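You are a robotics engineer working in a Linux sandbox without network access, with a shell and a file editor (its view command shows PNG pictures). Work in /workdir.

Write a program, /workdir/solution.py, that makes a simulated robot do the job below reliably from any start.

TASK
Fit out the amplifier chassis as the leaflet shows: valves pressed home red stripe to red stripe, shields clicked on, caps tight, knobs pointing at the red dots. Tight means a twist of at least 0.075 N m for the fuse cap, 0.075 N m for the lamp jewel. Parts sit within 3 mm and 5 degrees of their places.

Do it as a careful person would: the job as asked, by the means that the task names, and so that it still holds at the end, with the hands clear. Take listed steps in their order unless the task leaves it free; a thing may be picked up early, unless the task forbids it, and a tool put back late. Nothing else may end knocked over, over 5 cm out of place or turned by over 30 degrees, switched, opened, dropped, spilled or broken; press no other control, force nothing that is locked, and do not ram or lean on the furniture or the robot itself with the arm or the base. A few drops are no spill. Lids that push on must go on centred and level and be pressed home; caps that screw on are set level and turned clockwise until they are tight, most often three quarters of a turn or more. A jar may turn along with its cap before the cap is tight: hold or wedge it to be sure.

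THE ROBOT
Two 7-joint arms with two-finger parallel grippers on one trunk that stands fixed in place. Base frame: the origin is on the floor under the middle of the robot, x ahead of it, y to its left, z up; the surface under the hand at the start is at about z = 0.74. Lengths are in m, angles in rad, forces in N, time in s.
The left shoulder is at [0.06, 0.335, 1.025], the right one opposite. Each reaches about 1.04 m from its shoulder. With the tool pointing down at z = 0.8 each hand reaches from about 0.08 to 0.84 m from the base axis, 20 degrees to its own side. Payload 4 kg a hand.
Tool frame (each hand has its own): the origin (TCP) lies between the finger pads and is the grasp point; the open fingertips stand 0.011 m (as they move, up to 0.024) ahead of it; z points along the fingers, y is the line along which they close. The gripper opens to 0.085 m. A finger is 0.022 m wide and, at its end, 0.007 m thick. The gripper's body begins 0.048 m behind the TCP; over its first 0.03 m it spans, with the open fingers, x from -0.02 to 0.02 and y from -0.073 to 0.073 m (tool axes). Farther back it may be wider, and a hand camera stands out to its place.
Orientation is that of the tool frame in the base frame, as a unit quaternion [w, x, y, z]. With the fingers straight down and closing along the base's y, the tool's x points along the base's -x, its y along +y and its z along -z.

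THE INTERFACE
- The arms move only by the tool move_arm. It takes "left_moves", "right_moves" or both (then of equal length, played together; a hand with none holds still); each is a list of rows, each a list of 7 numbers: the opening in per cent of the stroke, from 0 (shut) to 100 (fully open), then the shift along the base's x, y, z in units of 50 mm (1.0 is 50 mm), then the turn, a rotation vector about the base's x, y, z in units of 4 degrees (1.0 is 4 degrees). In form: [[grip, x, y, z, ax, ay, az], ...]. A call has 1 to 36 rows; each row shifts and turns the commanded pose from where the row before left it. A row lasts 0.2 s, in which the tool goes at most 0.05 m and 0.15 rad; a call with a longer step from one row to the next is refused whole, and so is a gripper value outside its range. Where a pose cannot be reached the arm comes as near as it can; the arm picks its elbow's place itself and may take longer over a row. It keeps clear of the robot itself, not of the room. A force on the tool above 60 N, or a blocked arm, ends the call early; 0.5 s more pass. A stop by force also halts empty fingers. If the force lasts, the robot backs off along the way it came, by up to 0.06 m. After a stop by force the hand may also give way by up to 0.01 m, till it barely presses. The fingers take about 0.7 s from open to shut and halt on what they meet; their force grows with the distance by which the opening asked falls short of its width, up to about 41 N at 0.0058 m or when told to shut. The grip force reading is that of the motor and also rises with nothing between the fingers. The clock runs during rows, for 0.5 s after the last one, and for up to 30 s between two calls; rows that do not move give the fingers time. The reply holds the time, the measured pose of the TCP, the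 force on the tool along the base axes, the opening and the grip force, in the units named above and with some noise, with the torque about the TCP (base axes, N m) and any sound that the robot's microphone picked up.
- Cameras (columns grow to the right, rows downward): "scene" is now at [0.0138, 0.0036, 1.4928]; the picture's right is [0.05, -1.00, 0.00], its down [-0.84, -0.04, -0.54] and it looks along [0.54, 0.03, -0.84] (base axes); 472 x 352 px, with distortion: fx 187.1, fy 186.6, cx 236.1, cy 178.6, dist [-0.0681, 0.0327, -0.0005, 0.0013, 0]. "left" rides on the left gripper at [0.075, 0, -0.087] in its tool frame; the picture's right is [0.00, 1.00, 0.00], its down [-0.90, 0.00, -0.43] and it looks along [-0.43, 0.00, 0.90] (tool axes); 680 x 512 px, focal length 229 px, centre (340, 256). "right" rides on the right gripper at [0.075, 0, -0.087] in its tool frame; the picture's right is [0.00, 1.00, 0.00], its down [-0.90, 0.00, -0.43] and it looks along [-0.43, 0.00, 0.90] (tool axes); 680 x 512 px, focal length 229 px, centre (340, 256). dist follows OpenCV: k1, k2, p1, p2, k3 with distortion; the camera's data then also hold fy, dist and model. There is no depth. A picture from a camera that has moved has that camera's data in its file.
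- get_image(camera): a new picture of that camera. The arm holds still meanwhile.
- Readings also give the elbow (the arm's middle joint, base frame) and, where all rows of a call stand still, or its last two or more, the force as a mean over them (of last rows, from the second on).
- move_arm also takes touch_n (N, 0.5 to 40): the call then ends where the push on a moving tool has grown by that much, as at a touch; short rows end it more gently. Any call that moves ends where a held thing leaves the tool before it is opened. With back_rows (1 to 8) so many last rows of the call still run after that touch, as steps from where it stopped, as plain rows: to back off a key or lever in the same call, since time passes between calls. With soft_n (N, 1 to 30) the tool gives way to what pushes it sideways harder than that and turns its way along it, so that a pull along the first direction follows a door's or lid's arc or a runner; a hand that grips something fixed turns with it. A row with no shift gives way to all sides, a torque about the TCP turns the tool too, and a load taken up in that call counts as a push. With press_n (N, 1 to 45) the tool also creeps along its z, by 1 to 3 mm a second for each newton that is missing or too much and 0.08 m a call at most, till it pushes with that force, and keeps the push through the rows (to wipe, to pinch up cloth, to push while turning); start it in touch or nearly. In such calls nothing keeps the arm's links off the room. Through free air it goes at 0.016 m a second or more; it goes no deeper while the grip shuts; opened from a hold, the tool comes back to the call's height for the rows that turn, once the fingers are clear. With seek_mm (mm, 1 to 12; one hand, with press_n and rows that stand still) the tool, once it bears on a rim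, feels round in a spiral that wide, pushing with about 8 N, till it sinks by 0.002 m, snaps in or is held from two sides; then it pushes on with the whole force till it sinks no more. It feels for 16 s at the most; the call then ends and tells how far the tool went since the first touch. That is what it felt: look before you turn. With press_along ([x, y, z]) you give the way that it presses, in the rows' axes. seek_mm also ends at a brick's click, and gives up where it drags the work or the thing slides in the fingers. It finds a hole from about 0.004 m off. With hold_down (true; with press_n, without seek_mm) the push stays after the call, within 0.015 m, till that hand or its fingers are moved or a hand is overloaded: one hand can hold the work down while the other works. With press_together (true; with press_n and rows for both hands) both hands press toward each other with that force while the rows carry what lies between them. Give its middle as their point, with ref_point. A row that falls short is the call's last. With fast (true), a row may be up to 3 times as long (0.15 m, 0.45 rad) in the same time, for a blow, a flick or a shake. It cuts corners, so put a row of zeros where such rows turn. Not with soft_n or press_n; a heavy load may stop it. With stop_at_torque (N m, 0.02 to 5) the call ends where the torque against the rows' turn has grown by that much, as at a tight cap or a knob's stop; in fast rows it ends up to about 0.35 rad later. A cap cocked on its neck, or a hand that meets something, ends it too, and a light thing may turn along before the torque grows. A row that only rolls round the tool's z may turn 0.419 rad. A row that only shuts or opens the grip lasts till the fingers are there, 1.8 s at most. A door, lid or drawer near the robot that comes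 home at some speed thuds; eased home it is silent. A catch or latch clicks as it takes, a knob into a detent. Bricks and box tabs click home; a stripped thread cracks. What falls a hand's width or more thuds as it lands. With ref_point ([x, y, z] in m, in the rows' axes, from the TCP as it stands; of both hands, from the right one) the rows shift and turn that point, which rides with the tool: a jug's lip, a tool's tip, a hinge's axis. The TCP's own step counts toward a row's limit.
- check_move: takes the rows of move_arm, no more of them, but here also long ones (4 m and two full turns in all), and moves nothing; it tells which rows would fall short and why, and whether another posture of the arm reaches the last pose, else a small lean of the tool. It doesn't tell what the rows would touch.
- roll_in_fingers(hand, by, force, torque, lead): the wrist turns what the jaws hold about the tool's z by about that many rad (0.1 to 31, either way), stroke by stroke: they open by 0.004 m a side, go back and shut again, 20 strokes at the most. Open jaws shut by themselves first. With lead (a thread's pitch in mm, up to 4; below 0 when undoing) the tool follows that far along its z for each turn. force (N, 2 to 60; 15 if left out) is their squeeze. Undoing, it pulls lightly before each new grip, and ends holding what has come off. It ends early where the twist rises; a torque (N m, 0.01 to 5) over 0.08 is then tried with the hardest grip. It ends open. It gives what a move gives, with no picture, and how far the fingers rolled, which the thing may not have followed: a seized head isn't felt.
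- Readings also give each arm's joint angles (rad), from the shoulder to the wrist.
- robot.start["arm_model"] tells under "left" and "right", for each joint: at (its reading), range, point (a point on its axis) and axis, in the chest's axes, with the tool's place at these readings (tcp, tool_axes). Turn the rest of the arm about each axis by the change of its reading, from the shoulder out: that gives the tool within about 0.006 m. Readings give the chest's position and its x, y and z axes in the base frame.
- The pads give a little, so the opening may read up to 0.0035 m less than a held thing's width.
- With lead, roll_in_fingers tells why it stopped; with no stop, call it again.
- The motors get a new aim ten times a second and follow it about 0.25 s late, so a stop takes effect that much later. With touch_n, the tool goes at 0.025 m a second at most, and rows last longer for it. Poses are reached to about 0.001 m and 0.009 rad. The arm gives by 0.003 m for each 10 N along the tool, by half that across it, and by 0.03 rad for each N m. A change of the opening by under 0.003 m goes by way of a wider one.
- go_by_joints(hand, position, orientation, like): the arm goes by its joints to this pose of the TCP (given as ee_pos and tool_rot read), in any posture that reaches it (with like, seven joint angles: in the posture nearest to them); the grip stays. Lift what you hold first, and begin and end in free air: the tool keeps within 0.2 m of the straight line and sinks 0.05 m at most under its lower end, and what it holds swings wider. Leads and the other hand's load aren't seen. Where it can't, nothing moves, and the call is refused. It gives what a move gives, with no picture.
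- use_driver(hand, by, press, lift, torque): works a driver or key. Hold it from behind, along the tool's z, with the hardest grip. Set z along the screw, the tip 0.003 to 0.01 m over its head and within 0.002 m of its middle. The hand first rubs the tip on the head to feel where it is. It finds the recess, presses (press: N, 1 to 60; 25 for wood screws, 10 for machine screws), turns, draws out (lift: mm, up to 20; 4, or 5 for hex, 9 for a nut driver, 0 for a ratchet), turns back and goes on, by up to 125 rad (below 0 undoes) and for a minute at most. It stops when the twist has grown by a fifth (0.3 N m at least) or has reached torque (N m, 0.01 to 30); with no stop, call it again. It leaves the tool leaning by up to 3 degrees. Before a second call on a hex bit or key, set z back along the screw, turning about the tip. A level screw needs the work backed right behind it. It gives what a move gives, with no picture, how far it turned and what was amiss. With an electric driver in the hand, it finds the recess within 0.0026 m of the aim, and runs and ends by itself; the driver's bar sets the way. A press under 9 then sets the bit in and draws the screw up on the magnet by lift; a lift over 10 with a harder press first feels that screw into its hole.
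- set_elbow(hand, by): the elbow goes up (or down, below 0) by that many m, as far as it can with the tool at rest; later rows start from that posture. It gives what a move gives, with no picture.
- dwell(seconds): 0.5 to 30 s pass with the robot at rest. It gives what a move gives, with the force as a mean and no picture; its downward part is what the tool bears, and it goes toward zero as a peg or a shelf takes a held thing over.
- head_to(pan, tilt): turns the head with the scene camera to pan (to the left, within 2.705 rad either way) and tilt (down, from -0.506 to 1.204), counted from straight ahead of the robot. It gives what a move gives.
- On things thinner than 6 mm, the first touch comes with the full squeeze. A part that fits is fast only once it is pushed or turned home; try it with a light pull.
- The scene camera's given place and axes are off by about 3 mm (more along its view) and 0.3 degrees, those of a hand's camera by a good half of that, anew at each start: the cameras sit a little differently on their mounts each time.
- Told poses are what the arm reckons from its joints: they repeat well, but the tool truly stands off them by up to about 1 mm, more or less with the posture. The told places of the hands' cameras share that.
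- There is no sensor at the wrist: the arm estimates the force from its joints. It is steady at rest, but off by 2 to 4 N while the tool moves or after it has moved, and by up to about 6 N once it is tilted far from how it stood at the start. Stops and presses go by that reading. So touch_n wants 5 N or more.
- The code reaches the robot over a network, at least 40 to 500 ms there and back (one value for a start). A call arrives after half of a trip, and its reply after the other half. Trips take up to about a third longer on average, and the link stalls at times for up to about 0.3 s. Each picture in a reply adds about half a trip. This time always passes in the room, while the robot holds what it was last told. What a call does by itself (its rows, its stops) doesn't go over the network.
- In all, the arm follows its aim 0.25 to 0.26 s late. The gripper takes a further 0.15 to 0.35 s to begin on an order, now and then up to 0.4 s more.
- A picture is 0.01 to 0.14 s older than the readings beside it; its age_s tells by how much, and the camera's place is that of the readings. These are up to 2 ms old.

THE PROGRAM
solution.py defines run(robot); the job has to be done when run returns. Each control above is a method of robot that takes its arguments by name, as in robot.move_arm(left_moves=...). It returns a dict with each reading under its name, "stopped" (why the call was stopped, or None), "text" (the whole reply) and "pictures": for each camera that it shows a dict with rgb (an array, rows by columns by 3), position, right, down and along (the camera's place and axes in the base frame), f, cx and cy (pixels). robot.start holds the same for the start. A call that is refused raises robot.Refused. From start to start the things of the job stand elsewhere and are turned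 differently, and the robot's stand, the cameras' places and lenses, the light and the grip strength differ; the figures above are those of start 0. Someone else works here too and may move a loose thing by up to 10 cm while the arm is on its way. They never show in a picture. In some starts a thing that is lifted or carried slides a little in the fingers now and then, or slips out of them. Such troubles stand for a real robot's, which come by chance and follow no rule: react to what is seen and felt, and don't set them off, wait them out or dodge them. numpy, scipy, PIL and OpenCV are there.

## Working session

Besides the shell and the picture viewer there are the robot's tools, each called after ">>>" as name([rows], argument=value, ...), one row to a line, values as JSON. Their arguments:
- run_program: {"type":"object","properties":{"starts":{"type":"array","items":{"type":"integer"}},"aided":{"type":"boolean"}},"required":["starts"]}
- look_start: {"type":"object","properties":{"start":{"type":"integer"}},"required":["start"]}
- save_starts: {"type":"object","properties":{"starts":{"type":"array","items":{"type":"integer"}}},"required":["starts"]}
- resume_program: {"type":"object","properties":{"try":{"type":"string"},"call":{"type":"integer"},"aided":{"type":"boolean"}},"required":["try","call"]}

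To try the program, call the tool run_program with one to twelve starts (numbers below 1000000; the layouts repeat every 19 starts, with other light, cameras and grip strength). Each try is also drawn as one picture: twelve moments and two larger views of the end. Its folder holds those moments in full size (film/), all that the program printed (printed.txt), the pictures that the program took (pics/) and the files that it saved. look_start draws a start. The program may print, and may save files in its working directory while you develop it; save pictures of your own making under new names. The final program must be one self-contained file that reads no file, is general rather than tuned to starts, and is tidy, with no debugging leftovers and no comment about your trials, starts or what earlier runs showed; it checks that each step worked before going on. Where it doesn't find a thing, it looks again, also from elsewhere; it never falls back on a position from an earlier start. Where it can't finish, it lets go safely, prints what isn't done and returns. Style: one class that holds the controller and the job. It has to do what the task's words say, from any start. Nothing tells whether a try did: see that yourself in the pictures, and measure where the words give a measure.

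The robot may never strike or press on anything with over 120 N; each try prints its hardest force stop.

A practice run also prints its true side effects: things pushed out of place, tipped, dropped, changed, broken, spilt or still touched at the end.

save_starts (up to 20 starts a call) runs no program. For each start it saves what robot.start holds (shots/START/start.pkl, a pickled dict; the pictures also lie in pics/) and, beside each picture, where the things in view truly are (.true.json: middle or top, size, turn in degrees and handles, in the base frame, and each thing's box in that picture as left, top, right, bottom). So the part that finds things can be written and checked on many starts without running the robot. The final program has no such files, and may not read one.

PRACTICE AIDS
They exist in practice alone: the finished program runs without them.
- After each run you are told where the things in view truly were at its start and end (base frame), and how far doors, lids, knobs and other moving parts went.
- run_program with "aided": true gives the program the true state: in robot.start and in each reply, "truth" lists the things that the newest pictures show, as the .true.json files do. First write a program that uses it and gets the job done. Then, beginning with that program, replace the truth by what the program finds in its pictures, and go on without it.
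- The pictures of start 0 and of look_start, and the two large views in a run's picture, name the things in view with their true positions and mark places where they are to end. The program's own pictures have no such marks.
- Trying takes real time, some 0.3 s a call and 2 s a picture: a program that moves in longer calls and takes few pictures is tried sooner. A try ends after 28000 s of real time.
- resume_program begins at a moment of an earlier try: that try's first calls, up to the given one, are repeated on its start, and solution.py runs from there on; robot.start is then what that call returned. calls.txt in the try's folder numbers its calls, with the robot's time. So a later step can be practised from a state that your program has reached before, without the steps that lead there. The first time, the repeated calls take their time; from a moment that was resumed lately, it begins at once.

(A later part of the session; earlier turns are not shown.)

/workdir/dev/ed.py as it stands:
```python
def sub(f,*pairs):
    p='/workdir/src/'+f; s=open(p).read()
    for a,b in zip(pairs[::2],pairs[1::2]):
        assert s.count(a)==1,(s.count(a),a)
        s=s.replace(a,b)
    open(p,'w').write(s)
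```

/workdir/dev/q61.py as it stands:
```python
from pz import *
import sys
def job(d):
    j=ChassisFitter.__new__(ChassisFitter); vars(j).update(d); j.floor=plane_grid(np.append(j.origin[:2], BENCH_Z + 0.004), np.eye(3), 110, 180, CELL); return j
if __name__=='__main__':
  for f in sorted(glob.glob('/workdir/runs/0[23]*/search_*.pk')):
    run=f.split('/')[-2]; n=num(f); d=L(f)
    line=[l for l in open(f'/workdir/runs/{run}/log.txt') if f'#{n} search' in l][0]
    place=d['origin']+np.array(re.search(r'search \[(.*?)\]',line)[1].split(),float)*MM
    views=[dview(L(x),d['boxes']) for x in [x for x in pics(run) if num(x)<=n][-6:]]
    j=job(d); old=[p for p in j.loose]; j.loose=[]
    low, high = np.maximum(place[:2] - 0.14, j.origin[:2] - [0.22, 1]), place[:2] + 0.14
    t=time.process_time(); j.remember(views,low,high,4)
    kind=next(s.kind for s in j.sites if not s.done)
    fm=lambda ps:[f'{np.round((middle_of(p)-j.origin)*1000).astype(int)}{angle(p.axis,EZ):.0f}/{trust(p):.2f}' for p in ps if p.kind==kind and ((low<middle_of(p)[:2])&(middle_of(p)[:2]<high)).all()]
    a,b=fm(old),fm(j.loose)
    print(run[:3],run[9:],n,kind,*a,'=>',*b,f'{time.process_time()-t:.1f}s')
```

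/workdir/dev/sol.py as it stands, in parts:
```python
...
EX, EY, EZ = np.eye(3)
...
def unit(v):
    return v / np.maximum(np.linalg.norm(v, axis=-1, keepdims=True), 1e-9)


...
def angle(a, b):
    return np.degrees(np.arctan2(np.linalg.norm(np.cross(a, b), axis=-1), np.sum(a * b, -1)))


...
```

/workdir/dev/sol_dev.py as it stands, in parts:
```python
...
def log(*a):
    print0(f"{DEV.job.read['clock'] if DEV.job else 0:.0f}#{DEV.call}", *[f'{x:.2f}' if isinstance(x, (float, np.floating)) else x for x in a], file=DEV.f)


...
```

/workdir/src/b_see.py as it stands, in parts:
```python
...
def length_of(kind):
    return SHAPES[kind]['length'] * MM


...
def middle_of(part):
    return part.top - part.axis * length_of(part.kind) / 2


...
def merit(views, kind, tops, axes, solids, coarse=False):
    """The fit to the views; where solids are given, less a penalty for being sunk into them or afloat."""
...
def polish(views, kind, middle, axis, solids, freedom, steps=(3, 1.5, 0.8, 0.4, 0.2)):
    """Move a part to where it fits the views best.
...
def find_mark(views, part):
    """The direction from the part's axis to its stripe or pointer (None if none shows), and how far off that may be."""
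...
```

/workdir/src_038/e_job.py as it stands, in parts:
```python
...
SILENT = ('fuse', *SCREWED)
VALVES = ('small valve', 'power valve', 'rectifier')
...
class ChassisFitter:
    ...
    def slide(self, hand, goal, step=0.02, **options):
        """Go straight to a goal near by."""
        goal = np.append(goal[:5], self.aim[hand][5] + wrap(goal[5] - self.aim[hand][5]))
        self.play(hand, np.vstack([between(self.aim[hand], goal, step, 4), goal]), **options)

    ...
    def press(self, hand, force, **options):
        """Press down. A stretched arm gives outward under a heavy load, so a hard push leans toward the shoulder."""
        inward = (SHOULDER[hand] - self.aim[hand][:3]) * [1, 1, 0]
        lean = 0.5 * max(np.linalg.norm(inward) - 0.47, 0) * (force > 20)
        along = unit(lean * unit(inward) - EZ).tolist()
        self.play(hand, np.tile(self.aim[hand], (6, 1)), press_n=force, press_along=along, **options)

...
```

```bash
cd /workdir; sed -n 700,960p src/e_job.py; cat dev/q81.py
```

```text
        if part.axis[2] > 0.9:
            part.top, part.axis = middle_of(part) + EZ * length_of(part.kind) / 2, EZ
        part.top[2] += BENCH_Z - lowest(part.kind, part.top, part.axis)
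        self.loose.append(Record(kind=part.kind, top=part.top, axis=part.axis, mark=part.mark, score=CLEAR[part.kind]))
        #D log('  down', vs(self.loose[-1]), 'above', (self.pose(hand)[0][2] - goal[2]) * 1000)
        self.let_go(hand, held)

    def offers(self, giver, tilts):
        """Costs and stances at which the hand holds its part out, the top tilted toward the other hand by these angles."""
        held = self.held[giver]
        for z, tilt in product((0.11, 0.16), tilts):
            axis = turn(EX, SIDE[giver] * tilt) @ EZ
            middle = np.array([min(self.origin[0] - 0.13, 0.46), 0, BENCH_Z + z])
            pos, axes = tool_poses(held, middle + axis * length_of(held.kind) / 2, axis)
            cost = 3 * z + ramp(SIDE[giver] * axes[:, 1, 2], -0.3, 0.3)
            cost = self.pose_costs(giver, open_width(held), pos, axes, self.scenery(), cost)
            if np.isfinite(cost.min()):
                yield cost.min(), stance(pos[cost.argmin()], axes[cost.argmin()])

    def plan_meeting(self, giver):
        """Where the giver should hold its part for the other hand to take it, and how that hand will."""
        held, best = self.held[giver], None
        for cost, goal in sorted(self.offers(giver, (-45, -20, 0, 20, 45, 70, 90)), key=lambda offer: offer[0]):
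            hand = [placed(b, *pose_of(goal)) for b in hand_boxes(open_width(held))]
            plan = self.plan_grip([OTHER[giver]], [placed(held, *pose_of(goal))], hand, (best[0] if best else 14) - cost, blind=True)
            if plan:
                best = cost + plan.cost, goal, plan
        if not best:
            raise Mishap(f'the {held.kind} cannot be passed on')
        return best[1:]

    def gauge_load(self, hand, leans):
        """See with the other hand's camera how the held part has slid or pivoted; returns the part and those views."""
        held, (pos, axes) = self.held[hand], self.pose(hand)
        thought = placed(held, pos, axes)
        views = self.look_at(OTHER[hand], thought, 3, leans)
        part = refit(views, thought, None, [axes[:, 1]], 24)
        part.mark, _ = find_mark(views, part)
        #D log('  in air', self.aim[hand][3:], vs(part), 'moved', (part.top - thought.top) * 1000, 'by', angle(part.axis, thought.axis))
        if trust(part) > 0.65 and angle(part.axis, thought.axis) < 45:
            if part.mark is None and thought.mark is not None:
                part.mark = swing(thought.axis, part.axis) @ thought.mark
            vars(held).update(in_fingers(part, pos, axes))
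        return part, views

    def pass_on(self, giver):
        taker, held = OTHER[giver], self.held[giver]
        goal, plan = self.plan_meeting(giver)
        self.travel(giver, goal)
        lean = stance(plan.pos, plan.axes)[3:5]
        part, views = self.gauge_load(giver, [lean, lean / 2, (0, 0), lean / 2 + (0, 25), lean / 2 - (0, 25)])
        plan = self.plan_grip([taker], [part], self.other_hand(taker)) if trust(part) > 0.55 else None
        if not plan:
            raise Mishap(f'the {held.kind} cannot be taken over')
        self.grasp(plan, views, None)
        self.let_go(giver, held)

    def study_load(self, hand, view):
        """Note how the held part has turned in the fingers, if the view shows that well enough."""
        held, (pos, axes) = self.held[hand], self.pose(hand)
        part = placed(held, pos, axes)
        if part.mark is not None:
            mark, doubt = refine_mark([(view, part)], part.mark)
            #D log('  load', vs(part), 'turned', wrap(bearing(mark) - bearing(part.mark)), 'sg', doubt)
            if doubt < 2 and angle(mark, part.mark) > (0 if held.kind == 'knob' else 5):
                held.mark = axes.T @ mark

    def seat_stance(self, hand, site, axes):
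        """The tool's stance, turned about as these axes are, at which the held part sits in its place."""
        held = self.held[hand]
        axes = swing(axes @ held.axis, EZ) @ axes
        if site.mark is not None and held.mark is not None:
            axes = turn(EZ, bearing(site.mark) - bearing(axes @ held.mark)) @ axes
        return stance(site.top - axes @ held.top, axes)

    def insert(self, hand, site, axes):
        """Bring the held part over its place, high enough to allow for a slide in the fingers, and fit it."""
        self.travel(hand, self.seat_stance(hand, site, axes) + (site.way + 0.02) * UP)
        view = self.snap(hand)
        self.study_load(hand, view)
        seat = self.seat_stance(hand, site, axes)
        misses = [seen - self.origin - self.axes @ place for place, seen in sight_landmarks(view, self.origin, self.axes, 0.004)]
        #D log('  hover', vs(placed(self.held[hand], *self.pose(hand))), 'marks', len(misses), np.median(misses, 0) * 1000 if misses else '')
        if len(misses) > 1:
            seat[:2] += np.median(misses, 0)[:2]
        twists = (0, 7, -7) if site.kind in VALVES else (0, 0)
        for twist in twists[:1] if is_long(site.kind) and not self.held[hand].gauged else twists:
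            goal = seat + [0, 0, 0, 0, 0, twist]
            self.arrive(hand, goal + (site.way + 0.017) * UP)
            if self.drive_home(hand, site, goal):
                return self.finish(hand, site)
            self.slide(hand, self.aim[hand] + (site.way + 0.004) * UP, 0.004, touch_n=30)
        raise Mishap(f'the {site.kind} did not go in')

    def drive_home(self, hand, site, seat):
        """Lower the held part into its place and press it; returns whether it snapped in or, if silent, went in."""
        def height():
            return self.pose(hand)[0][2] - seat[2]

        self.snapped = False
        self.slide(hand, seat - 0.004 * UP, 0.004, touch_n=6)
        #D log('  touch', (self.pose(hand)[0] - seat[:3]) * 1000, self.snapped, self.read[hand + '_ft_force'])
        if height() < -0.003 and not self.snapped:
            return False
        if height() < 0.009 and not self.snapped:
            self.press_home(hand, site, site.force)
            #D log('  press', (self.pose(hand)[0] - seat[:3]) * 1000, self.snapped, self.read[hand + '_ft_force'])
        if not (height() < 0.004 if site.kind in SILENT else self.snapped):
            self.press(hand, site.force, seek_mm=3)
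            #D log('  seek', (self.pose(hand)[0] - seat[:3]) * 1000, self.snapped, self.read[hand + '_ft_force'])
        return -0.003 < height() < 0.009 if site.kind in SILENT else self.snapped

    def press_home(self, hand, site, force):
        """Press the held part into its place, and set a valve upright again if that has pushed it aslant."""
        before = self.aim[hand][:2]
        self.press(hand, force)
        if self.snapped and site.kind in VALVES and np.linalg.norm(self.aim[hand][:2] - before) > 0.001:
            #D log('  upright', (self.aim[hand][:2] - before) * 1000)
            self.slide(hand, np.append(before, self.aim[hand][2:]))

    def roll(self, hand, site, by, **options):
        """Turn a cap between the fingers along its thread, and count how far it has been turned."""
        self.held[hand] = None
        self.take_in(hand, self.robot.roll_in_fingers(hand=hand, by=by, force=15, lead=float(np.sign(by)), **options), False)
        self.opening[hand] = self.width(hand)
        site.turned += np.copysign(float(re.search(r'fingers rolled: (\S+)', self.read['text'])[1]), by)

    def screw_down(self, hand, site):
        """Turn the cap till the twist shows it tight. One that binds at once is cocked, not tight."""
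        for _ in range(4):
            self.roll(hand, site, 14, torque=TIGHT)
            if 'rose to the torque' in self.read['text']:
                return site.turned > LEAST_TURN
        return False

    def finish(self, hand, site):
        """Tighten the part if it screws on, let go of it and see how it sits."""
        site.part = Record(kind=site.kind, top=site.top, axis=EZ, mark=site.mark)
        site.tries += 1
        held = self.held[hand]
        site.fast = self.screw_down(hand, site) if site.kind in SCREWED else site.kind == 'fuse' or self.snapped
        self.let_go(hand, held)
        self.check(site, [self.snap(hand)] + self.look_at(hand, site.part, 2))

    def check(self, site, views):
        """Measure the part at a site, and note whether it sits as it should."""
        kind, middle = site.kind, middle_of(site)
        part = polish(views, kind, middle, EZ, None, 'slide', (0.8, 0.4, 0.2))
        other = max((polish(views, kind, middle + dz * EZ, EZ, None, 'free') for dz in (0.002, 0.007, 0.014)), key=trust)
        #D gain = trust(other) - trust(part)
        if trust(other) > trust(part) + (0.2 if site.fast else 0.05) and other.top[2] > site.top[2] - 0.003:
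            part = other
        site.seated = np.linalg.norm(middle_of(part) - middle) < 0.0027 and angle(part.axis, EZ) < 4.5
        part.mark, doubt = find_mark(views, part)
        if site.seated and part.mark is not None and kind in VALVES[1:]:
            part.mark = match_stripes(views, site, part.mark)
        site.part, site.done = part, False
        #D log('check', vs(part), 'sg', doubt, 'off', (part.top - site.top) * 1000, 'other', gain, (middle_of(other) - middle) * 1000, angle(other.axis, EZ), site.fast); keep('check', site=site, **state())
        if trust(part) < 0.45:
            site.part = None
            self.missing.append(site.top)
            return
        patience = min(site.tries - 1, 3)
        aligned = site.mark is None or part.mark is not None and angle(part.mark, site.mark) + doubt < 2.2 + 0.7 * patience
        site.done = site.seated and aligned and (site.fast or patience == 3 and kind not in SCREWED)

    def correct(self, site):
        """Take hold of a part that sits badly, and set it right in its place or lift it out for a new try."""
        plan = self.plan_grip(SIDE, [site.part])
        views = self.look_at(plan.hand if plan else nearer_hand(site.top), site.part, 3)
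        self.check(site, views)
        if site.done or not site.part:
            return
        plan = self.plan_grip(SIDE, [site.part])
        if not plan:
            raise Mishap(f'no grip on the {site.kind}')
        self.snapped = site.fast
        self.grasp(plan, views, None)
        hand, near = plan.hand, np.linalg.norm(site.part.top - site.top) < 0.006
        if plan.way == 'insert' and near and site.kind not in SCREWED and (site.tries % 3 or site.seated and site.fast):
            seat = self.seat_stance(hand, site, plan.axes)
            self.slide(hand, np.concatenate([self.aim[hand][:3] if site.seated else [*seat[:2], self.aim[hand][2]], seat[3:]]))
            if not (site.seated and self.snapped):
                self.press_home(hand, site, site.force + 4)
            return self.finish(hand, site)
        if site.turned:
            held = self.held[hand]
            self.roll(hand, site, -min(site.turned, 13) - 2)
            self.set_opening(hand, 0)
            self.held[hand], site.turned = held, 0
        site.part = None
        self.slide(hand, self.aim[hand] + (site.way + 0.012) * UP, 0.004, touch_n=35)

    # ------------------------------------------------------------ the steps

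    def holder(self):
        return next((hand for hand in SIDE if self.held[hand]), None)

    def fit_all(self, kind):
        """Fill every site of this kind; returns whether that was achieved."""
        self.shunned = []
        for _ in range(36 + 6 * len(self.open_sites(kind))):
            misfits = [site for site in self.open_sites(kind) if site.part]
            try:
                for hand in SIDE:
                    self.straighten(hand)
                holder = self.holder()
                if holder and self.held[holder].kind == kind:
                    self.bring_on(holder)
                elif holder:
                    self.put_down(holder)
                elif self.missing:
                    self.search(self.missing.pop())
                elif misfits:
                    self.correct(misfits[0])
                elif self.open_sites(kind) and self.surveys < 5:
                    self.pick_up(kind)
                else:
                    break
            except self.troubles as trouble:
                #D if not isinstance(trouble, Mishap): log(traceback.format_exc()); print0('CRASH')
                print(f'{kind}: {trouble}')
        return not self.open_sites(kind)

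    def do_job(self):
        self.find_chassis()
        for hand in SIDE:
            self.calibrate_hand(hand)
            self.survey(hand)
        self.surveys = 1
        for kind, *_ in STEPS:
            if not self.fit_all(kind):
                return

    def put_down(self, hand):
        """Stand or lay the held part on a free spot of the bench."""
        plans = self.plan_sequels(hand, self.held[hand], None, self.scenery(), self.free_spots(None), tried=ASIDE)
        plan = min((p for p in plans if p.way in ('stand', 'lay')), key=lambda p: p.cost[0])
        if not np.isfinite(plan.cost[0]):
            raise Mishap(f'no place for the {self.held[hand].kind}')
        self.set_down(hand, stance(plan.pos[0], plan.axes[0]))

    def lower_and_release(self, hand):
        self.slide(hand, np.concatenate([self.aim[hand][:2], [BENCH_Z], self.aim[hand][3:]]), 0.005, touch_n=5)
        self.let_go(hand, self.held[hand])

    def stand_clear(self):
        """Put down whatever is still held and take both hands away from the work."""
        for hand in sorted(SIDE, key=lambda h: bool(self.held[h])):
            for release in (self.put_down, self.put_down, self.put_down, self.lower_and_release, self.lower_and_release):
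                try:
                    if self.held[hand]:
                        release(hand)
                    self.park(hand)
                    break
                except self.troubles as trouble:
                    #D if not isinstance(trouble, Mishap): log(traceback.format_exc()); print0('CRASH')
                    print(f'{hand} hand: {trouble}')

    def run(self):
        try:
"""lean of seated valves: pivot fit against truth"""
from q66 import *
import os
def pivot(views,site,depth):
    foot=site.top-EZ*depth; g=np.radians(np.arange(-8,8.1,.5)); axes=np.array([unit(np.array([a,b,1])) for a in g for b in g])
    sc=merit(views,site.kind,foot+axes*depth,axes,None); w=np.exp((sc-sc.max())/.015); ax=unit(w@axes)
    return ax,sc.max(),sc[len(sc)//2]
def one(run):
    out=[]; F=pics(run)
    for f in sorted(glob.glob(f'/workdir/runs/{run}/check_*.pk'),key=num):
        d=L(f); site=d['site']; kind=site.kind
        if kind not in VALVES or not site.fast: continue
        P=[L(x) for x in [x for x in F if num(x)<=num(f)][-3:]]
        T=[t for p in P for t in p['truth'] or [] if TN.get(t['name'])==kind and np.linalg.norm(t['centre']-middle_of(site))<.008]
        if not T and not ALL: continue
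        V=[dview(p,d['boxes']) for p in P]; ax,s1,s0=pivot(V,site,length_of(kind)-site.way)
        t=T[0] if T else dict(tilt=-1,centre=middle_of(site))
        out.append((kind,run,num(f),t['tilt'],angle(ax,EZ),s1-s0,*((t['centre']-middle_of(site))[:2]*1000),*np.degrees(ax[:2]),trust(site.part),s1/CLEAR[kind]))
    return out
ALL=len(sys.argv)>1
if __name__=='__main__':
    from multiprocessing import Pool
    runs=[os.path.basename(r) for r in sorted(glob.glob('/workdir/runs/'+(sys.argv[1] if ALL else '03[12457]_*')))]
    R=sum(Pool(2).map(one,runs,1),[])
    for kind in VALVES:
        a=np.array([r[3:] for r in R if r[0]==kind]); print(kind,len(a))
        for t in np.unique(a[:,0]): b=a[a[:,0]==t]; print('  true',t,'n',len(b),'est',np.round(np.percentile(b[:,1],[0,10,50,90,100]),1),'gain',np.round(np.percentile(b[:,2],[10,50,90,100]),2))
    for r in R:
        if r[4]>3 and r[0]!='small valve': print(r[:3],np.round(r[3:],2))
```

```bash
cd /workdir; sed -n 1,135p src/e_job.py; grep -n "def merit" -A22 src/b_see.py; grep -n "def polish" -A32 src/b_see.py; sed -n 585,626p src/e_job.py
```

```text
# ---------------------------------------------------------------- the job

# The leaflet's steps: kind, places, height of the seated top and length of the way in (mm), pressing force (N).
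STEPS = [('bulb', [LAMP_HOLDER], 27, 11, 10),
         ('fuse', [FUSE_HOLDER], 31.5, 18.5, 6),
         ('jewel', [LAMP_HOLDER], 32.5, 16.5, 5),
         ('fuse cap', [FUSE_HOLDER], 35.5, 14, 5),
         ('small valve', NOVAL, 62.5, 7.5, 16),
         ('shield', NOVAL, 67, 62.5, 12),
         ('power valve', OCTAL[:2], 82.5, 14.5, 25),
         ('rectifier', OCTAL[2:], 96.5, 14.5, 25),
         ('knob', SHAFTS, 19, 13.5, 10)]
SILENT = ('fuse', *SCREWED)
VALVES = ('small valve', 'power valve', 'rectifier')
TIGHT = 0.1
LEAST_TURN = 4.5
PARK = np.array([0.36, 0.63, 0.97, 0, 0, 80])
PARK_JOINTS = [-0.8, 0.35, 0, 1.7, 0, 1.1, 1.9]
LEANS = [(0, 0), (25, 0), (-25, 0), (0, 25), (0, -25)]
PUSH_LEANS = np.vstack([0.7 * np.array(LEANS), 1.2 * np.array(LEANS[1:])])
ASIDE = ['insert', 'pass'] * 9
CELL = 0.003
Mishap = RuntimeError


def count_at(places, part):
    return sum(np.linalg.norm(middle_of(part) - place) < 0.008 for place in places)


class ChassisFitter:
    """Controls both arms and does the job. A Mishap ends the current action; the job goes on from what is then known."""

    def __init__(self, robot):
        self.robot, self.read, self.snapped = robot, robot.start, False
        self.troubles = (Mishap, ValueError, robot.Refused)
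        self.mount = {hand: np.zeros(6) for hand in SIDE}
        self.offset = {hand: np.zeros(3) for hand in SIDE}
        self.bench_colour = {hand: np.array([4.9, 0.19, 0.4]) for hand in SIDE}
        self.aim = {hand: stance(*self.pose(hand)) for hand in SIDE}
        self.opening = dict.fromkeys(SIDE, FULL_WIDTH)
        self.held, self.baulked = dict.fromkeys(SIDE), dict.fromkeys(SIDE, False)
        self.origin, self.axes, self.leaflet, self.rack = None, None, [320, -320], None
        self.boxes, self.loose, self.sites = [], [], []
        self.floor, self.clutter, self.surveys = None, None, 0
        self.missing, self.doubts, self.misses, self.shunned, self.detours = [], [], [], [], []
        self.chance = np.random.default_rng(0)

    # ------------------------------------------------------------ moving

    def pose(self, hand):
        w, x, y, z = self.read[hand + '_tool_rot']
        return np.array(self.read[hand + '_ee_pos']) - self.offset[hand], Rotation.from_quat([x, y, z, w]).as_matrix()

    def width(self, hand):
        return self.read[hand + '_gripper_width']

    def error(self, hand, goal):
        """How far (m, degrees) the tool stands from the goal."""
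        (pos, axes), (wanted, wanted_axes) = self.pose(hand), pose_of(goal)
        return np.linalg.norm(pos - wanted), np.degrees(Rotation.from_matrix(axes @ wanted_axes.T).magnitude())

    def is_at(self, hand, goal, distance, degrees):
        return all(np.less(self.error(hand, goal), (distance, degrees)))

    def rows(self, hand, stances):
        pos, axes = poses_of(np.vstack([self.aim[hand], stances]))
        turns = Rotation.from_matrix(axes[1:] @ axes[:-1].transpose(0, 2, 1)).as_rotvec(degrees=True)
        grip = np.full((len(stances), 1), 100 * min(self.opening[hand] / FULL_WIDTH, 1))
        return np.hstack([grip, np.diff(pos, axis=0) / 0.05, turns / 4]).tolist()

    def take_in(self, hand, reply, free):
        """Note a reply. After a free move the arm's aim is where it was sent; else it is where the tool stands."""
        self.read = reply
        for sound in re.findall(r'\b(snap|pop)\b', reply['text']):
            self.snapped = sound == 'snap'
        measured = stance(*self.pose(hand), self.aim[hand][5])
        share = 0.3 if free and not reply['stopped'] and self.is_at(hand, self.aim[hand], 0.003, 2) else 1
        self.aim[hand] = self.aim[hand] + share * (measured - self.aim[hand])

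    def play(self, hand, stances, **options):
        """Move through the stances. Only a touch or a press that was asked for may end that early."""
        for first in range(0, len(stances), 36):
            chunk = stances[first:first + 36]
            reply = self.robot.move_arm(**{hand + '_moves': self.rows(hand, chunk)}, **options)
            self.aim[hand] = chunk[-1]
            self.take_in(hand, reply, 'press_n' not in options)
            slipped = 'left the tool' in (reply['stopped'] or '')
            unforeseen = self.held[hand] if slipped else reply['stopped'] and not options
            self.check_loads(hand if slipped else None)
            if unforeseen:
                raise Mishap(reply['stopped'])
            if reply['stopped']:
                break

    def check_loads(self, suspect):
        """Notice when a held part is gone, draw back from where it fell, and note that place for a search."""
        for hand, held in self.held.items():
            if held and (hand == suspect or self.width(hand) < held.width - 0.004):
                self.held[hand] = None
                self.set_opening(hand, 0)
                if self.width(hand) < 0.5 * held.width:
                    self.missing.append(middle_of(placed(held, *self.pose(hand))))
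                    if not self.held[OTHER[hand]]:
                        self.slide(hand, self.aim[hand] + 0.04 * UP)
                    #D log('  SLIP at', rel(self.missing[-1]))
                    raise Mishap(f'the {held.kind} slipped out')
                self.held[hand], held.width = held, self.width(hand)

    def slide(self, hand, goal, step=0.02, **options):
        """Go straight to a goal near by."""
        goal = np.append(goal[:5], self.aim[hand][5] + wrap(goal[5] - self.aim[hand][5]))
        self.play(hand, np.vstack([between(self.aim[hand], goal, step, 4), goal]), **options)

    def arrive(self, hand, goal):
        """Go straight to a goal near by, and make up for what the arm falls short."""
        self.slide(hand, goal, 0.01)
        if not self.is_at(hand, goal, 0.0006, 0.6):
            self.aim[hand] = stance(*self.pose(hand), self.aim[hand][5])
            self.slide(hand, goal)
        if not self.is_at(hand, goal, 0.0025, 2):
            self.shunned.append((hand, goal))
            #D log('  short', hand, rel(goal[:3]), goal[3:], np.array(self.error(hand, goal)) * [1000, 1])
            raise Mishap('the arm fell short')

    def set_opening(self, hand, width):
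        if width != self.opening[hand] or width == 0:
            self.opening[hand] = width
            self.play(hand, np.tile(self.aim[hand], (2, 1)))

    def press(self, hand, force, **options):
        """Press down. A stretched arm gives outward under a heavy load, so a hard push leans toward the shoulder."""
        inward = (SHOULDER[hand] - self.aim[hand][:3]) * [1, 1, 0]
        lean = 0.5 * max(np.linalg.norm(inward) - 0.47, 0) * (force > 20)
318:def merit(views, kind, tops, axes, solids, coarse=False):
319-    """The fit to the views; where solids are given, less a penalty for being sunk into them or afloat."""
320-    outline, material = rate(views, kind, tops, axes, coarse)
321-    score = outline + 0.5 * material
322-    if solids is None:
323-        return score
324-    gaps = [lowest(kind, tops, axes) - BENCH_Z]
325-    centres, radius = balls(kind, tops, axes)
326-    for b in solids:
327-        gap = box_gap(b, centres).min(-1) - radius
328-        gaps.append(np.where(axes[:, 2] > 0.999, np.maximum(gap, 0), gap) if b.name == 'rack' and kind in IN_RACK else gap)
329-    gaps = np.array(gaps)
330-    return score - 60 * np.maximum(-0.002 - gaps, 0).sum(0) - 25 * np.maximum(gaps.min(0) - 0.005, 0)
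331-
332-
333-def polish(views, kind, middle, axis, solids, freedom, steps=(3, 1.5, 0.8, 0.4, 0.2)):
334-    """Move a part to where it fits the views best.
335-
336-    It may 'slide' level, 'sidle' across the first view, 'shift' any way, 'swivel' as it lies, or go 'free'.
337-    """
338-    half = length_of(kind) / 2
339-    if solids is not None:
340-        solids = [b for b in solids if box_gap(b, middle) < half + 0.03]
333:def polish(views, kind, middle, axis, solids, freedom, steps=(3, 1.5, 0.8, 0.4, 0.2)):
334-    """Move a part to where it fits the views best.
335-
336-    It may 'slide' level, 'sidle' across the first view, 'shift' any way, 'swivel' as it lies, or go 'free'.
337-    """
338-    half = length_of(kind) / 2
339-    if solids is not None:
340-        solids = [b for b in solids if box_gap(b, middle) < half + 0.03]
341-    for step in steps:
342-        for _ in range(6):
343-            u, v = across(axis)
344-            sideways = unit(np.cross(axis, middle - views[0].pos))
345-            shifts = {'slide': (EX, EY), 'sidle': (sideways,), 'swivel': (u, axis)}.get(freedom, (u, v, axis))
346-            tilts = {'swivel': (u,), 'free': (u, v)}.get(freedom, ())
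347-            lever = step * MM / 2 / max(half, 0.012)
348-            moves = [(np.zeros(3), axis)] + [(s * step * MM * d, axis) for d in shifts for s in (-1, 1)]
349-            moves += [(s * lever * half * end * d, unit(axis + s * lever * d)) for d in tilts for s in (-1, 1) for end in (-1, 1)]
350-            middles, axes = middle + np.array([m[0] for m in moves]), np.array([m[1] for m in moves])
351-            score = merit(views, kind, middles + half * axes, axes, solids, coarse=step > 2)
352-            best = score.argmax()
353-            middle, axis = middles[best], axes[best]
354-            if best == 0:
355-                break
356-    return Record(kind=kind, top=middle + half * axis, axis=axis, score=score[best], mark=None)
357-
358-
359-def appeal(views, part):
360-    """The score by which poses of one part are compared; where its foot is in sight, that counts too."""
361-    if part.kind not in FEET or part.axis[2] > 0.75:
362-        return part.score
363-    return part.score + 0.4 * rate(views, part.kind + ' foot', part.top[None], part.axis[None])[0][0] - 0.1
364-
365-
    def grasp(self, plan, views, solids):
        """Take a part as planned, after a last look from just in front of it."""
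        #D log('grasp', plan.hand, 'slant', plan.grip.slant, plan.way, plan.cost, stance(plan.pos, plan.axes)[3:]); keep('grasp', plan=plan, **state())
        hand, part, kind = plan.hand, plan.part, plan.part.kind
        self.make_room(hand)
        self.set_opening(hand, open_width(plan.grip))
        self.travel(hand, drawn_back(stance(plan.pos, plan.axes)))
        view = self.snap(hand)
        glimpse = polish([view], kind, middle_of(part), part.axis, None, 'shift', (0.6,))
        if trust(glimpse) < 0.45 and solids and not self.doubts_about(part):
            self.doubts.append(middle_of(part))
            raise Mishap(f'the {kind} seems to have been moved')
        views = views + [view, view]
        fresh = settle(views, part, solids) if solids else polish(views, kind, middle_of(part), part.axis, None, 'free', (1, 0.4))
        if angle(fresh.axis, part.axis) > 25:
            fresh = Record(**vars(part))
        fresh.mark, _ = find_mark(views[:-1], fresh)
        #D log('  glimpse', trust(glimpse), vs(fresh))
        tilt = swing(part.axis, fresh.axis)
        goal = stance(middle_of(fresh) + tilt @ (plan.pos - middle_of(part)), tilt @ plan.axes)
        self.arrive(hand, drawn_back(goal, STANDOFF - 0.01))
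        self.slide(hand, goal, 0.005, touch_n=8)
        if self.is_at(hand, goal, 0.0025 if self.read['stopped'] and plan.grip.slant > 60 else 0.004, 3):
            if self.read['stopped']:
                self.slide(hand, drawn_back(self.aim[hand], 0.001))
            self.set_opening(hand, 0)
            #D log('  shut', self.width(hand) * 1000, self.read[hand + '_grasp_force'], 'off', (self.pose(hand)[0] - goal[:3]) * 1000, 'F', self.read[hand + '_ft_force'])
            if 0.65 * plan.grip.span < self.width(hand) < plan.grip.span + 0.003:
                self.held[hand] = Record(**vars(plan.grip) | in_fingers(fresh, *self.pose(hand)),
                                         width=self.width(hand), failed=[], gauged=False)
                return
        #D log('  missed', 'off', (self.pose(hand)[0] - goal[:3]) * 1000, 'F', self.read[hand + '_ft_force'], self.read[hand + '_ft_torque'])
        self.note_miss(part)
        self.shunned += [(hand, goal), (hand, goal + [0, 0, 0, 0, 0, 180])]
        self.let_go(hand, plan.grip)
        raise Mishap(f'the fingers missed the {kind}')

    def let_go(self, hand, grip):
        self.held[hand] = None
        self.set_opening(hand, open_width(grip))
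        self.slide(hand, drawn_back(self.aim[hand]), 0.012)
```

```bash
cd /workdir; cat src/a_head.py | sed -n 1,118p
```

```text
"""Fit out the valve amplifier chassis in the order that its leaflet shows."""
import re
from functools import lru_cache
from itertools import product
from types import SimpleNamespace as Record

import cv2
import numpy as np
from scipy.ndimage import maximum_filter
from scipy.optimize import least_squares
from scipy.spatial.transform import Rotation

cv2.setNumThreads(1)

MM = 1e-3
EX, EY, EZ = np.eye(3)
DOWN = np.diag([-1.0, 1.0, -1.0])
SIDE = {'left': 1, 'right': -1}
OTHER = {'left': 'right', 'right': 'left'}
BENCH_Z = 0.74


# ---------------------------------------------------------------- geometry

def unit(v):
    return v / np.maximum(np.linalg.norm(v, axis=-1, keepdims=True), 1e-9)


def turn(axis, degrees):
    return Rotation.from_rotvec(np.radians(degrees) * unit(np.asarray(axis, float))).as_matrix()


def swing(a, b):
    """The shortest rotation that takes direction a to direction b."""
    return turn(np.cross(a, b), angle(a, b))


def angle(a, b):
    return np.degrees(np.arctan2(np.linalg.norm(np.cross(a, b), axis=-1), np.sum(a * b, -1)))


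def wrap(degrees):
    return (degrees + 180) % 360 - 180


def bearing(v):
    return np.degrees(np.arctan2(v[1], v[0]))


def across(axis):
    """Two unit vectors square to the axis and to each other."""
    u = unit(np.cross(EY if abs(axis[2]) > 0.7 else EZ, axis))
    return u, np.cross(axis, u)


def ramp(value, zero, one):
    return np.clip((value - zero) / (one - zero), 0, 1)


def box(name, low, high, origin=(0, 0, 0), axes=np.eye(3)):
    """A box given by two corners (mm) in the frame at origin with these axes."""
    low, high = np.array(low) * MM, np.array(high) * MM
    return Record(name=name, centre=origin + axes @ (low + high) / 2, half=abs(high - low) / 2, axes=axes)


def corners(b):
    return b.centre + np.array(list(product((-1, 1), repeat=3))) * b.half @ b.axes.T


def placed(thing, pos, axes):
    """A box or a part, given in the frame at pos with these axes, in the frame outside it."""
    fields = dict(vars(thing))
    for name, value in vars(thing).items():
        if name in ('centre', 'top'):
            fields[name] = pos + axes @ value
        elif name in ('axes', 'axis', 'mark') and value is not None:
            fields[name] = axes @ value
    return Record(**fields)


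def box_gap(b, points):
    q = abs((points - b.centre) @ b.axes) - b.half
    return np.linalg.norm(np.maximum(q, 0), axis=-1) + np.minimum(q.max(-1), 0)


def plane_grid(centre, axes, rows, columns, step):
    a, b = np.arange(-rows, rows + 1) * step, np.arange(-columns, columns + 1) * step
    return centre + a[:, None, None] * axes[:, 0] + b[None, :, None] * axes[:, 1]


# ---------------------------------------------------------------- the hand

def reach_of_tips(width):
    """How far the fingertips stand ahead of the TCP at this opening."""
    return 0.024 - 0.013 * (max(width - 0.01, 0) / 0.075) ** 2


def hand_boxes(width):
    """The gripper, its camera and the wrist as boxes in the tool frame."""
    w, tip = width / MM / 2, reach_of_tips(width) / MM
    boxes = [box('palm', (-20, -40, -100), (20, 40, -48)),
             box('camera', (20, -16, -118), (99, 16, -80)),
             box('plug', (-57, -20, -126), (-20, 20, -79)),
             box('bracket', (20, -50, -190), (83, 50, -129)),
             box('neck', (-36, -36, -240), (36, 36, -88)),
             box('wrist', (-50, -50, -370), (50, 50, -240))]
    for s in (-1, 1):
        boxes.append(box('finger', (-11, s * w, tip - 40), (11, s * (w + 8), tip)))
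        boxes.append(box('link', (-7.5, s * (w + 1), tip - 40), (7.5, s * (w + 13), tip - 6)))
        joint, corner, knuckle = (w + 7.5, tip - 44.5), (w + 25.5, tip - 51), (max(58, w + 25), -72)
        for a, b, depth in ((joint, corner, 13.5), (corner, knuckle, 13.5), (joint, (12.7, -78), 19.5)):
            a, b = np.array([0, s * a[0], a[1]]), np.array([0, s * b[0], b[1]])
            along = unit(b - a)
            axes = np.stack([EX, np.cross(along, EX), along], 1)
            boxes.append(box('link', (-depth, -6.5, -6), (depth, 6.5, np.linalg.norm(b - a) + 6), a * MM, axes))
        boxes.append(box('link', (-13.5, s * 30, -88), (13.5, s * (max(58, w + 25) + 5), -66)))
    return boxes
```

```bash
cd /workdir; for f in runs/03[3678]_*/log.txt; do awk -v f=$f '/hover/{k=$0; sub(/.*hover/,"",k); k=substr(k,1,22)} /touch|press |upright/{last=last" | "substr($0,10,50)} /hover/{last=""} /seek/{ if (k ~ /valve|rectifier/) print substr(f,6,8), k, last, " || ", substr($0,10,50)}' $f; done | cut -c1-230 | head -40; cat dev/q66.py | head -40
```

```text
033_star  small valve@[ 1 80 60  |  touch [ 0.3  0.4 -1.1] False [-0.8, -1.1, 1.7] |  press [ 0.6  0.3 -2.1] False [-3.7, 1.2, 15.7] |  > move_arm {'press_n': 16, 'seek_mm': 3} stopped   ||   > move_arm {'press_n': 16, 'seek_mm': 
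033_star  small valve@[ 1 80 60  |  touch [ 0.3  0.4 -1.1] False [-0.8, -1.1, 1.7] |  press [ 0.6  0.3 -2.1] False [-3.7, 1.2, 15.7] |  > move_arm {'press_n': 16, 'seek_mm': 3} stopped   ||   seek [-3.2  1.6 -0.9] False [-0.5, -0.
033_star  power valve@[  0 -18   |   touch [ 0.1 -1.  13.9] False [0.1, -0.1, 0.9] |   > move_arm {'press_n': 25, 'seek_mm': 3} stopped  ||    > move_arm {'press_n': 25, 'seek_mm': 3} stopped
033_star  power valve@[  0 -18   |   touch [ 0.1 -1.  13.9] False [0.1, -0.1, 0.9] |   > move_arm {'press_n': 25, 'seek_mm': 3} stopped  ||    seek [ 1.2  1.1 -0.7] True [-0.2, -1.3, 0.1]
033_star  power valve@[  1 -68   |   touch [ 0.1 -0.7 13.7] False [-0.3, -0.7, -0.6] |   > move_arm {'press_n': 25, 'seek_mm': 3} stopped  ||    > move_arm {'press_n': 25, 'seek_mm': 3} stopped
033_star  power valve@[  1 -68   |   touch [ 0.1 -0.7 13.7] False [-0.3, -0.7, -0.6] |   > move_arm {'press_n': 25, 'seek_mm': 3} stopped  ||    seek [ 1.5  1.4 -0. ] True [-0.6, 0.0, 0.5]
033_star  power valve@[  0 -18   |   touch [ 0.6 -0.1 14.2] False [0.9, 0.5, 0.0] |   > move_arm {'press_n': 25, 'seek_mm': 3} stopped  ||    > move_arm {'press_n': 25, 'seek_mm': 3} stopped
033_star  power valve@[  0 -18   |   touch [ 0.6 -0.1 14.2] False [0.9, 0.5, 0.0] |   > move_arm {'press_n': 25, 'seek_mm': 3} stopped  ||    seek [0.7 3.9 0. ] True [-0.6, 0.2, -1.3]
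036_star  rectifier@[  -2 -121   |   touch [-0.5  0.9 15.5] False [-0.1, -0.4, 0.9] |   > move_arm {'press_n': 25, 'seek_mm': 3} stopped  ||    > move_arm {'press_n': 25, 'seek_mm': 3} stopped
036_star  rectifier@[  -2 -121   |   touch [-0.5  0.9 15.5] False [-0.1, -0.4, 0.9] |   > move_arm {'press_n': 25, 'seek_mm': 3} stopped  ||    seek [ 0.  -0.9  1.8] True [0.2, 0.2, -1.5]
036_star  rectifier@[   1 -122   |   touch [-0.3 -0.4 11.4] False [-0.2, -2.0, 1.3] |   > move_arm {'press_n': 25, 'seek_mm': 3} stopped  ||    > move_arm {'press_n': 25, 'seek_mm': 3} stopped
036_star  rectifier@[   1 -122   |   touch [-0.3 -0.4 11.4] False [-0.2, -2.0, 1.3] |   > move_arm {'press_n': 25, 'seek_mm': 3} stopped  ||    seek [ 0.5  0.2 -0.3] True [0.2, -1.7, 1.2]
036_star  small valve@[-2 35 61  |  touch [ 0.5 -0.3  6.8] False [0.5, 1.1, 1.0] |  press [ 0.4 -0.8  6.5] False [-2.6, 3.9, 14.8] |  > move_arm {'press_n': 16, 'seek_mm': 3} stopped   ||   > move_arm {'press_n': 16, 'seek_mm': 3}
036_star  small valve@[-2 35 61  |  touch [ 0.5 -0.3  6.8] False [0.5, 1.1, 1.0] |  press [ 0.4 -0.8  6.5] False [-2.6, 3.9, 14.8] |  > move_arm {'press_n': 16, 'seek_mm': 3} stopped   ||   seek [-1.3 -0.  -0.1] True [0.9, 2.1, 0.
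036_star  power valve@[  0 -68   |   touch [-0.3  0.2 12.4] False [-0.3, 0.4, -1.0] |   > move_arm {'press_n': 25, 'seek_mm': 3} stopped  ||    > move_arm {'press_n': 25, 'seek_mm': 3} stopped
036_star  power valve@[  0 -68   |   touch [-0.3  0.2 12.4] False [-0.3, 0.4, -1.0] |   > move_arm {'press_n': 25, 'seek_mm': 3} stopped  ||    seek [0.2 1.2 4.1] False [0.3, -2.1, 1.3]
036_star  power valve@[ -1 -68   |   touch [-0.3 -0.5  9.4] False [1.5, 0.9, -1.4] |   > move_arm {'press_n': 25, 'seek_mm': 3} stopped  ||    > move_arm {'press_n': 25, 'seek_mm': 3} stopped
036_star  power valve@[ -1 -68   |   touch [-0.3 -0.5  9.4] False [1.5, 0.9, -1.4] |   > move_arm {'press_n': 25, 'seek_mm': 3} stopped  ||    seek [ 0.9 -0.5  1.3] True [-0.9, -0.8, 0.5]
036_star  small valve@[ 1 35 61  |  touch [-0.9  0.1  8. ] False [-1.4, 0.8, 2.0] |  press [1.2 1.9 3.5] False [-1.9, -0.1, 11.2] |  > move_arm {'press_n': 16, 'seek_mm': 3} stopped   ||   > move_arm {'press_n': 16, 'seek_mm': 3} 
036_star  small valve@[ 1 35 61  |  touch [-0.9  0.1  8. ] False [-1.4, 0.8, 2.0] |  press [1.2 1.9 3.5] False [-1.9, -0.1, 11.2] |  > move_arm {'press_n': 16, 'seek_mm': 3} stopped   ||   seek [0.8 1.4 0.5] True [-0.5, 0.0, 2.4]
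036_star  power valve@[  0 -17   |   touch [0.8 1.  9.3] False [1.8, -0.3, -0.1] |   > move_arm {'press_n': 25, 'seek_mm': 3} stopped  ||    > move_arm {'press_n': 25, 'seek_mm': 3} stopped
036_star  power valve@[  0 -17   |   touch [0.8 1.  9.3] False [1.8, -0.3, -0.1] |   > move_arm {'press_n': 25, 'seek_mm': 3} stopped  ||    seek [1.7 0.4 0.4] True [0.7, 2.1, 1.4]
037_star  small valve@[-1 80 60  |   touch [ 0.3 -0.1 20.1] False [0.7, -0.9, 0.1] |   > move_arm {'press_n': 16, 'seek_mm': 3} stopped  ||    > move_arm {'press_n': 16, 'seek_mm': 3} stopped
037_star  small valve@[-1 80 60  |   touch [ 0.3 -0.1 20.1] False [0.7, -0.9, 0.1] |   > move_arm {'press_n': 16, 'seek_mm': 3} stopped  ||    seek [-2.5  2.2 13.8] False [-0.5, 1.7, 1.3]
037_star  small valve@[ 0 80 61  |   touch [ 0.2 -0.1 19.7] False [0.9, -0.3, -0.4] |   > move_arm {'press_n': 16, 'seek_mm': 3} stopped  ||    > move_arm {'press_n': 16, 'seek_mm': 3} stopped
037_star  small valve@[ 0 80 61  |   touch [ 0.2 -0.1 19.7] False [0.9, -0.3, -0.4] |   > move_arm {'press_n': 16, 'seek_mm': 3} stopped  ||    seek [-3.   0.1 14.1] False [-2.1, 0.1, -1.2]
037_star  small valve@[ 0 80 61  |   touch [ 0.2 -0.1 19.7] False [0.9, -0.3, -0.4] |   > move_arm {'press_n': 16, 'seek_mm': 3} stopped |   touch [ 0.5 -0.1 19.7] False [-0.2, -1.3, -0.7] |   > move_arm {'press_n': 16, 'seek_mm':
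037_star  small valve@[ 0 80 61  |   touch [ 0.2 -0.1 19.7] False [0.9, -0.3, -0.4] |   > move_arm {'press_n': 16, 'seek_mm': 3} stopped |   touch [ 0.5 -0.1 19.7] False [-0.2, -1.3, -0.7] |   > move_arm {'press_n': 16, 'seek_mm':
037_star  small valve@[ 0 80 61  |   touch [ 0.2 -0.1 19.7] False [0.9, -0.3, -0.4] |   > move_arm {'press_n': 16, 'seek_mm': 3} stopped |   touch [ 0.5 -0.1 19.7] False [-0.2, -1.3, -0.7] |   > move_arm {'press_n': 16, 'seek_mm':
037_star  small valve@[ 0 80 61  |   touch [ 0.2 -0.1 19.7] False [0.9, -0.3, -0.4] |   > move_arm {'press_n': 16, 'seek_mm': 3} stopped |   touch [ 0.5 -0.1 19.7] False [-0.2, -1.3, -0.7] |   > move_arm {'press_n': 16, 'seek_mm':
037_star  rectifier@[   0 -123   |    touch [0.1 0.2 4.9] False [-1.5, 2.3, 1.0] |    press [ 0.8 -1.1  4.4] False [-2.5, 4.3, 24.4] |    > move_arm {'press_n': 25, 'seek_mm': 3}  ['the  ||     > move_arm {'press_n': 25, 'seek_mm'
037_star  rectifier@[   0 -123   |    touch [0.1 0.2 4.9] False [-1.5, 2.3, 1.0] |    press [ 0.8 -1.1  4.4] False [-2.5, 4.3, 24.4] |    > move_arm {'press_n': 25, 'seek_mm': 3}  ['the  ||     seek [ 4.3 -0.9  4.6] False [-2.3, 3
037_star  rectifier@[  -1 -123   |    touch [ 0.4  0.2 13.6] False [-3.6, -0.4, 0.4] |    > move_arm {'press_n': 25, 'seek_mm': 3} stoppe  ||     > move_arm {'press_n': 25, 'seek_mm': 3} stoppe
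037_star  rectifier@[  -1 -123   |    touch [ 0.4  0.2 13.6] False [-3.6, -0.4, 0.4] |    > move_arm {'press_n': 25, 'seek_mm': 3} stoppe  ||     seek [-1.8 -0.  -0.7] True [-0.1, 0.4, 2.0]
037_star  small valve@[  1 125   |  touch [ 1.  -1.2 12.3] False [-0.7, -0.3, 0.1] |  > move_arm {'press_n': 16, 'seek_mm': 3} stopped   ||   > move_arm {'press_n': 16, 'seek_mm': 3} stopped 
037_star  small valve@[  1 125   |  touch [ 1.  -1.2 12.3] False [-0.7, -0.3, 0.1] |  > move_arm {'press_n': 16, 'seek_mm': 3} stopped   ||   seek [2.9 1.4 8.2] True [-0.4, 0.5, 0.2]
037_star  small valve@[ 0 80 61  |   touch [ 0.4 -0.4  6.6] False [1.8, -0.4, 0.3] |   press [ 1.  -1.6  5.8] False [-2.8, 0.5, 15.8] |   > move_arm {'press_n': 16, 'seek_mm': 3} stopped  ||    > move_arm {'press_n': 16, 'seek_mm'
037_star  small valve@[ 0 80 61  |   touch [ 0.4 -0.4  6.6] False [1.8, -0.4, 0.3] |   press [ 1.  -1.6  5.8] False [-2.8, 0.5, 15.8] |   > move_arm {'press_n': 16, 'seek_mm': 3} stopped  ||    seek [-1.5 -2.8  0.7] True [1.8, 0.4
037_star  power valve@[  0 -68   |   touch [ 0.8  0.  17.5] False [2.0, 0.1, -5.0] |   > move_arm {'press_n': 25, 'seek_mm': 3}  ['the   ||    > move_arm {'press_n': 25, 'seek_mm': 3}  ['the 
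037_star  power valve@[  0 -68   |   touch [ 0.8  0.  17.5] False [2.0, 0.1, -5.0] |   > move_arm {'press_n': 25, 'seek_mm': 3}  ['the   ||    seek [ 1.9  0.9 12.9] False [-1.6, 1.9, 8.3]
from pz import *
from q61 import job
def boxes_of(run):
    return L(sorted(glob.glob(f'/workdir/runs/{run}/grasp_*.pk'),key=num)[-1])['boxes']
def group(run,a,b,name,pick=lambda t:t['tilt']>60):
    B=boxes_of(run); V=[];T=None
    for f in pics(run):
        if a<num(f)<=b:
            p=L(f); V.append(dview(p,B))
            for t in p['truth'] or []:
                if TN.get(t['name'])==name and pick(t): T=t
    return V,B,T
G=(('034_start9',1339,1359,'knob'),('034_start9',1434,1448,'knob'),('034_start9',1615,1629,'knob'),('034_start12',1356,1375,'knob'),('034_start12',1404,1417,'knob'),('034_start12',1516,1529,'knob'),
   ('034_start12',264,284,'fuse cap'),('034_start12',376,389,'fuse cap'),('034_start12',397,411,'fuse cap'),('034_start12',441,461,'fuse cap'),('034_start12',461,473,'fuse cap'),('034_start12',490,504,'fuse cap'),('034_start12',519,539,'fuse cap'))
if __name__=='__main__':
  for run,a,b,kind in G:
    V,B,T=group(run,a,b,kind); c=np.array(T['centre']); V=best_views(V,c,7)
    fits=[polish(V,kind,np.array([*c[:2],BENCH_Z+radius_of(kind)]),turn(EZ,d)@EX,B,'swivel') for d in range(0,360,30)]
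    best=max(fits,key=lambda p:p.score); flip=polish(V,kind,middle_of(best),-best.axis,B,'swivel')
    up=polish(V,kind,np.array([*c[:2],BENCH_Z+length_of(kind)/2]),EZ,B,'slide')
    f=lambda p:'%.2f+%.2f'%tuple(x[0] for x in rate(V,kind,p.top[None],p.axis[None]))
    s=settle(V,best,B)
    print(run[4:],a,kind,len(V),'tilt',T['tilt'],'yaw',T['yaw'],'| lying',f(best),f'az {bearing(best.axis):.0f}',np.round((middle_of(best)-c)*1000,1),'flip',f(flip),'up',f(up),f'settle {trust(s):.2f} {angle(s.axis,EZ):.0f} {bearing(s.axis):.0f}')
```

```bash
cd /workdir/dev; cat > /tmp/e1.py <<'EOF'
from ed import sub
sub('e_job.py',
"""            self.press_home(hand, site, site.force)
            #D log('  press'""",
"""            self.press(hand, site.force)
            #D log('  press'""",
"""        return -0.003 < height() < 0.009 if site.kind in SILENT else self.snapped

    def press_home(self, hand, site, force):
        \"\"\"Press the held part into its place, and set a valve upright again if that has pushed it aslant.\"\"\"
        before = self.aim[hand][:2]
        self.press(hand, force)
        if self.snapped and site.kind in VALVES and np.linalg.norm(self.aim[hand][:2] - before) > 0.001:
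            #D log('  upright', (self.aim[hand][:2] - before) * 1000)
            self.slide(hand, np.append(before, self.aim[hand][2:]))
""",
"""        self.set_upright(hand, site, seat)
        return -0.003 < height() < 0.009 if site.kind in SILENT else self.snapped

    def set_upright(self, hand, site, seat):
        \"\"\"Pressing can push a valve aslant in its socket: take it back over the middle of its seat.\"\"\"
        if self.snapped and site.kind in VALVES and np.linalg.norm(self.aim[hand][:2] - seat[:2]) > 0.001:
            #D log('  upright', (self.aim[hand][:2] - seat[:2]) * 1000)
            self.slide(hand, np.append(seat[:2], self.aim[hand][2:]))
""",
"""        kind, middle = site.kind, middle_of(site)
        part = polish(views, kind, middle, EZ, None, 'slide', (0.8, 0.4, 0.2))
""",
"""        kind, middle, patience = site.kind, middle_of(site), min(site.tries - 1, 3)
        part = polish(views, kind, middle, EZ, None, 'slide', (0.8, 0.4, 0.2))
""",
"""        part.mark, doubt = find_mark(views, part)
        if site.seated and part.mark is not None and kind in VALVES[1:]:
""",
"""        if site.seated and site.fast and kind in VALVES:
            leaning = find_lean(views, site)
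            #D log('  lean', angle(leaning.axis, EZ), np.degrees(leaning.axis[:2]))
            if angle(leaning.axis, EZ) > 3.2 + 0.6 * patience:
                part, site.seated = leaning, False
        part.mark, doubt = find_mark(views, part)
        if site.seated and part.mark is not None and kind in VALVES[1:]:
""",
"""        patience = min(site.tries - 1, 3)
        aligned""",
"""        aligned""",
"""np.linalg.norm(site.part.top - site.top) < 0.006
""",
"""np.linalg.norm(middle_of(site.part) - middle_of(site)) < 0.006
""",
"""                self.press_home(hand, site, site.force + 4)
""",
"""                self.press(hand, site.force + 4)
                self.set_upright(hand, site, seat)
""")
sub('b_see.py',
"""def appeal(views, part):""",
"""def find_lean(views, site):
    \"\"\"The pose of a valve that is home in the socket of this site, where it can only rock about its foot.\"\"\"
    slopes, height = np.radians(np.arange(-8, 8.1, 0.5)), length_of(site.kind) - site.way
    axes = unit(np.array(list(product(slopes, slopes, [1]))))
    score = merit(views, site.kind, site.top + height * (axes - EZ), axes, None)
    axis = unit(np.exp((score - score.max()) / 0.015) @ axes)
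    return Record(kind=site.kind, top=site.top + height * (axis - EZ), axis=axis, score=score.max(), mark=None)


def appeal(views, part):""")
EOF
PYTHONPATH=. python3 /tmp/e1.py; cd ..; sh dev/build.sh dev; cd dev; export OMP_NUM_THREADS=1 OPENBLAS_NUM_THREADS=1; timeout 550 python3 q81.py '03[68]_*' 2>&1 | tail -30
```

```text
small valve 75
  true -1.0 n 75 est [0.1 0.4 1.1 2.2 2.9] gain [0.01 0.04 0.14 0.22]
power valve 50
  true -1.0 n 50 est [0.1 0.4 0.9 2.3 4.1] gain [0.01 0.06 0.16 0.33]
rectifier 24
  true -1.0 n 24 est [0.1 0.2 0.7 1.4 1.8] gain [0.01 0.05 0.16 0.23]
('power valve', '036_start610', 581) [-1.    4.11  0.18  0.    0.    4.09  0.38  0.75  0.88]
('power valve', '036_start610', 592) [-1.    3.73  0.13  0.    0.    3.72 -0.17  0.78  0.79]
('power valve', '038_start645', 653) [-1.    3.33  0.33  0.    0.   -3.32  0.34  0.59  0.71]
('power valve', '038_start645', 665) [-1.    3.22  0.15  0.    0.   -3.2  -0.3   0.61  0.73]
```

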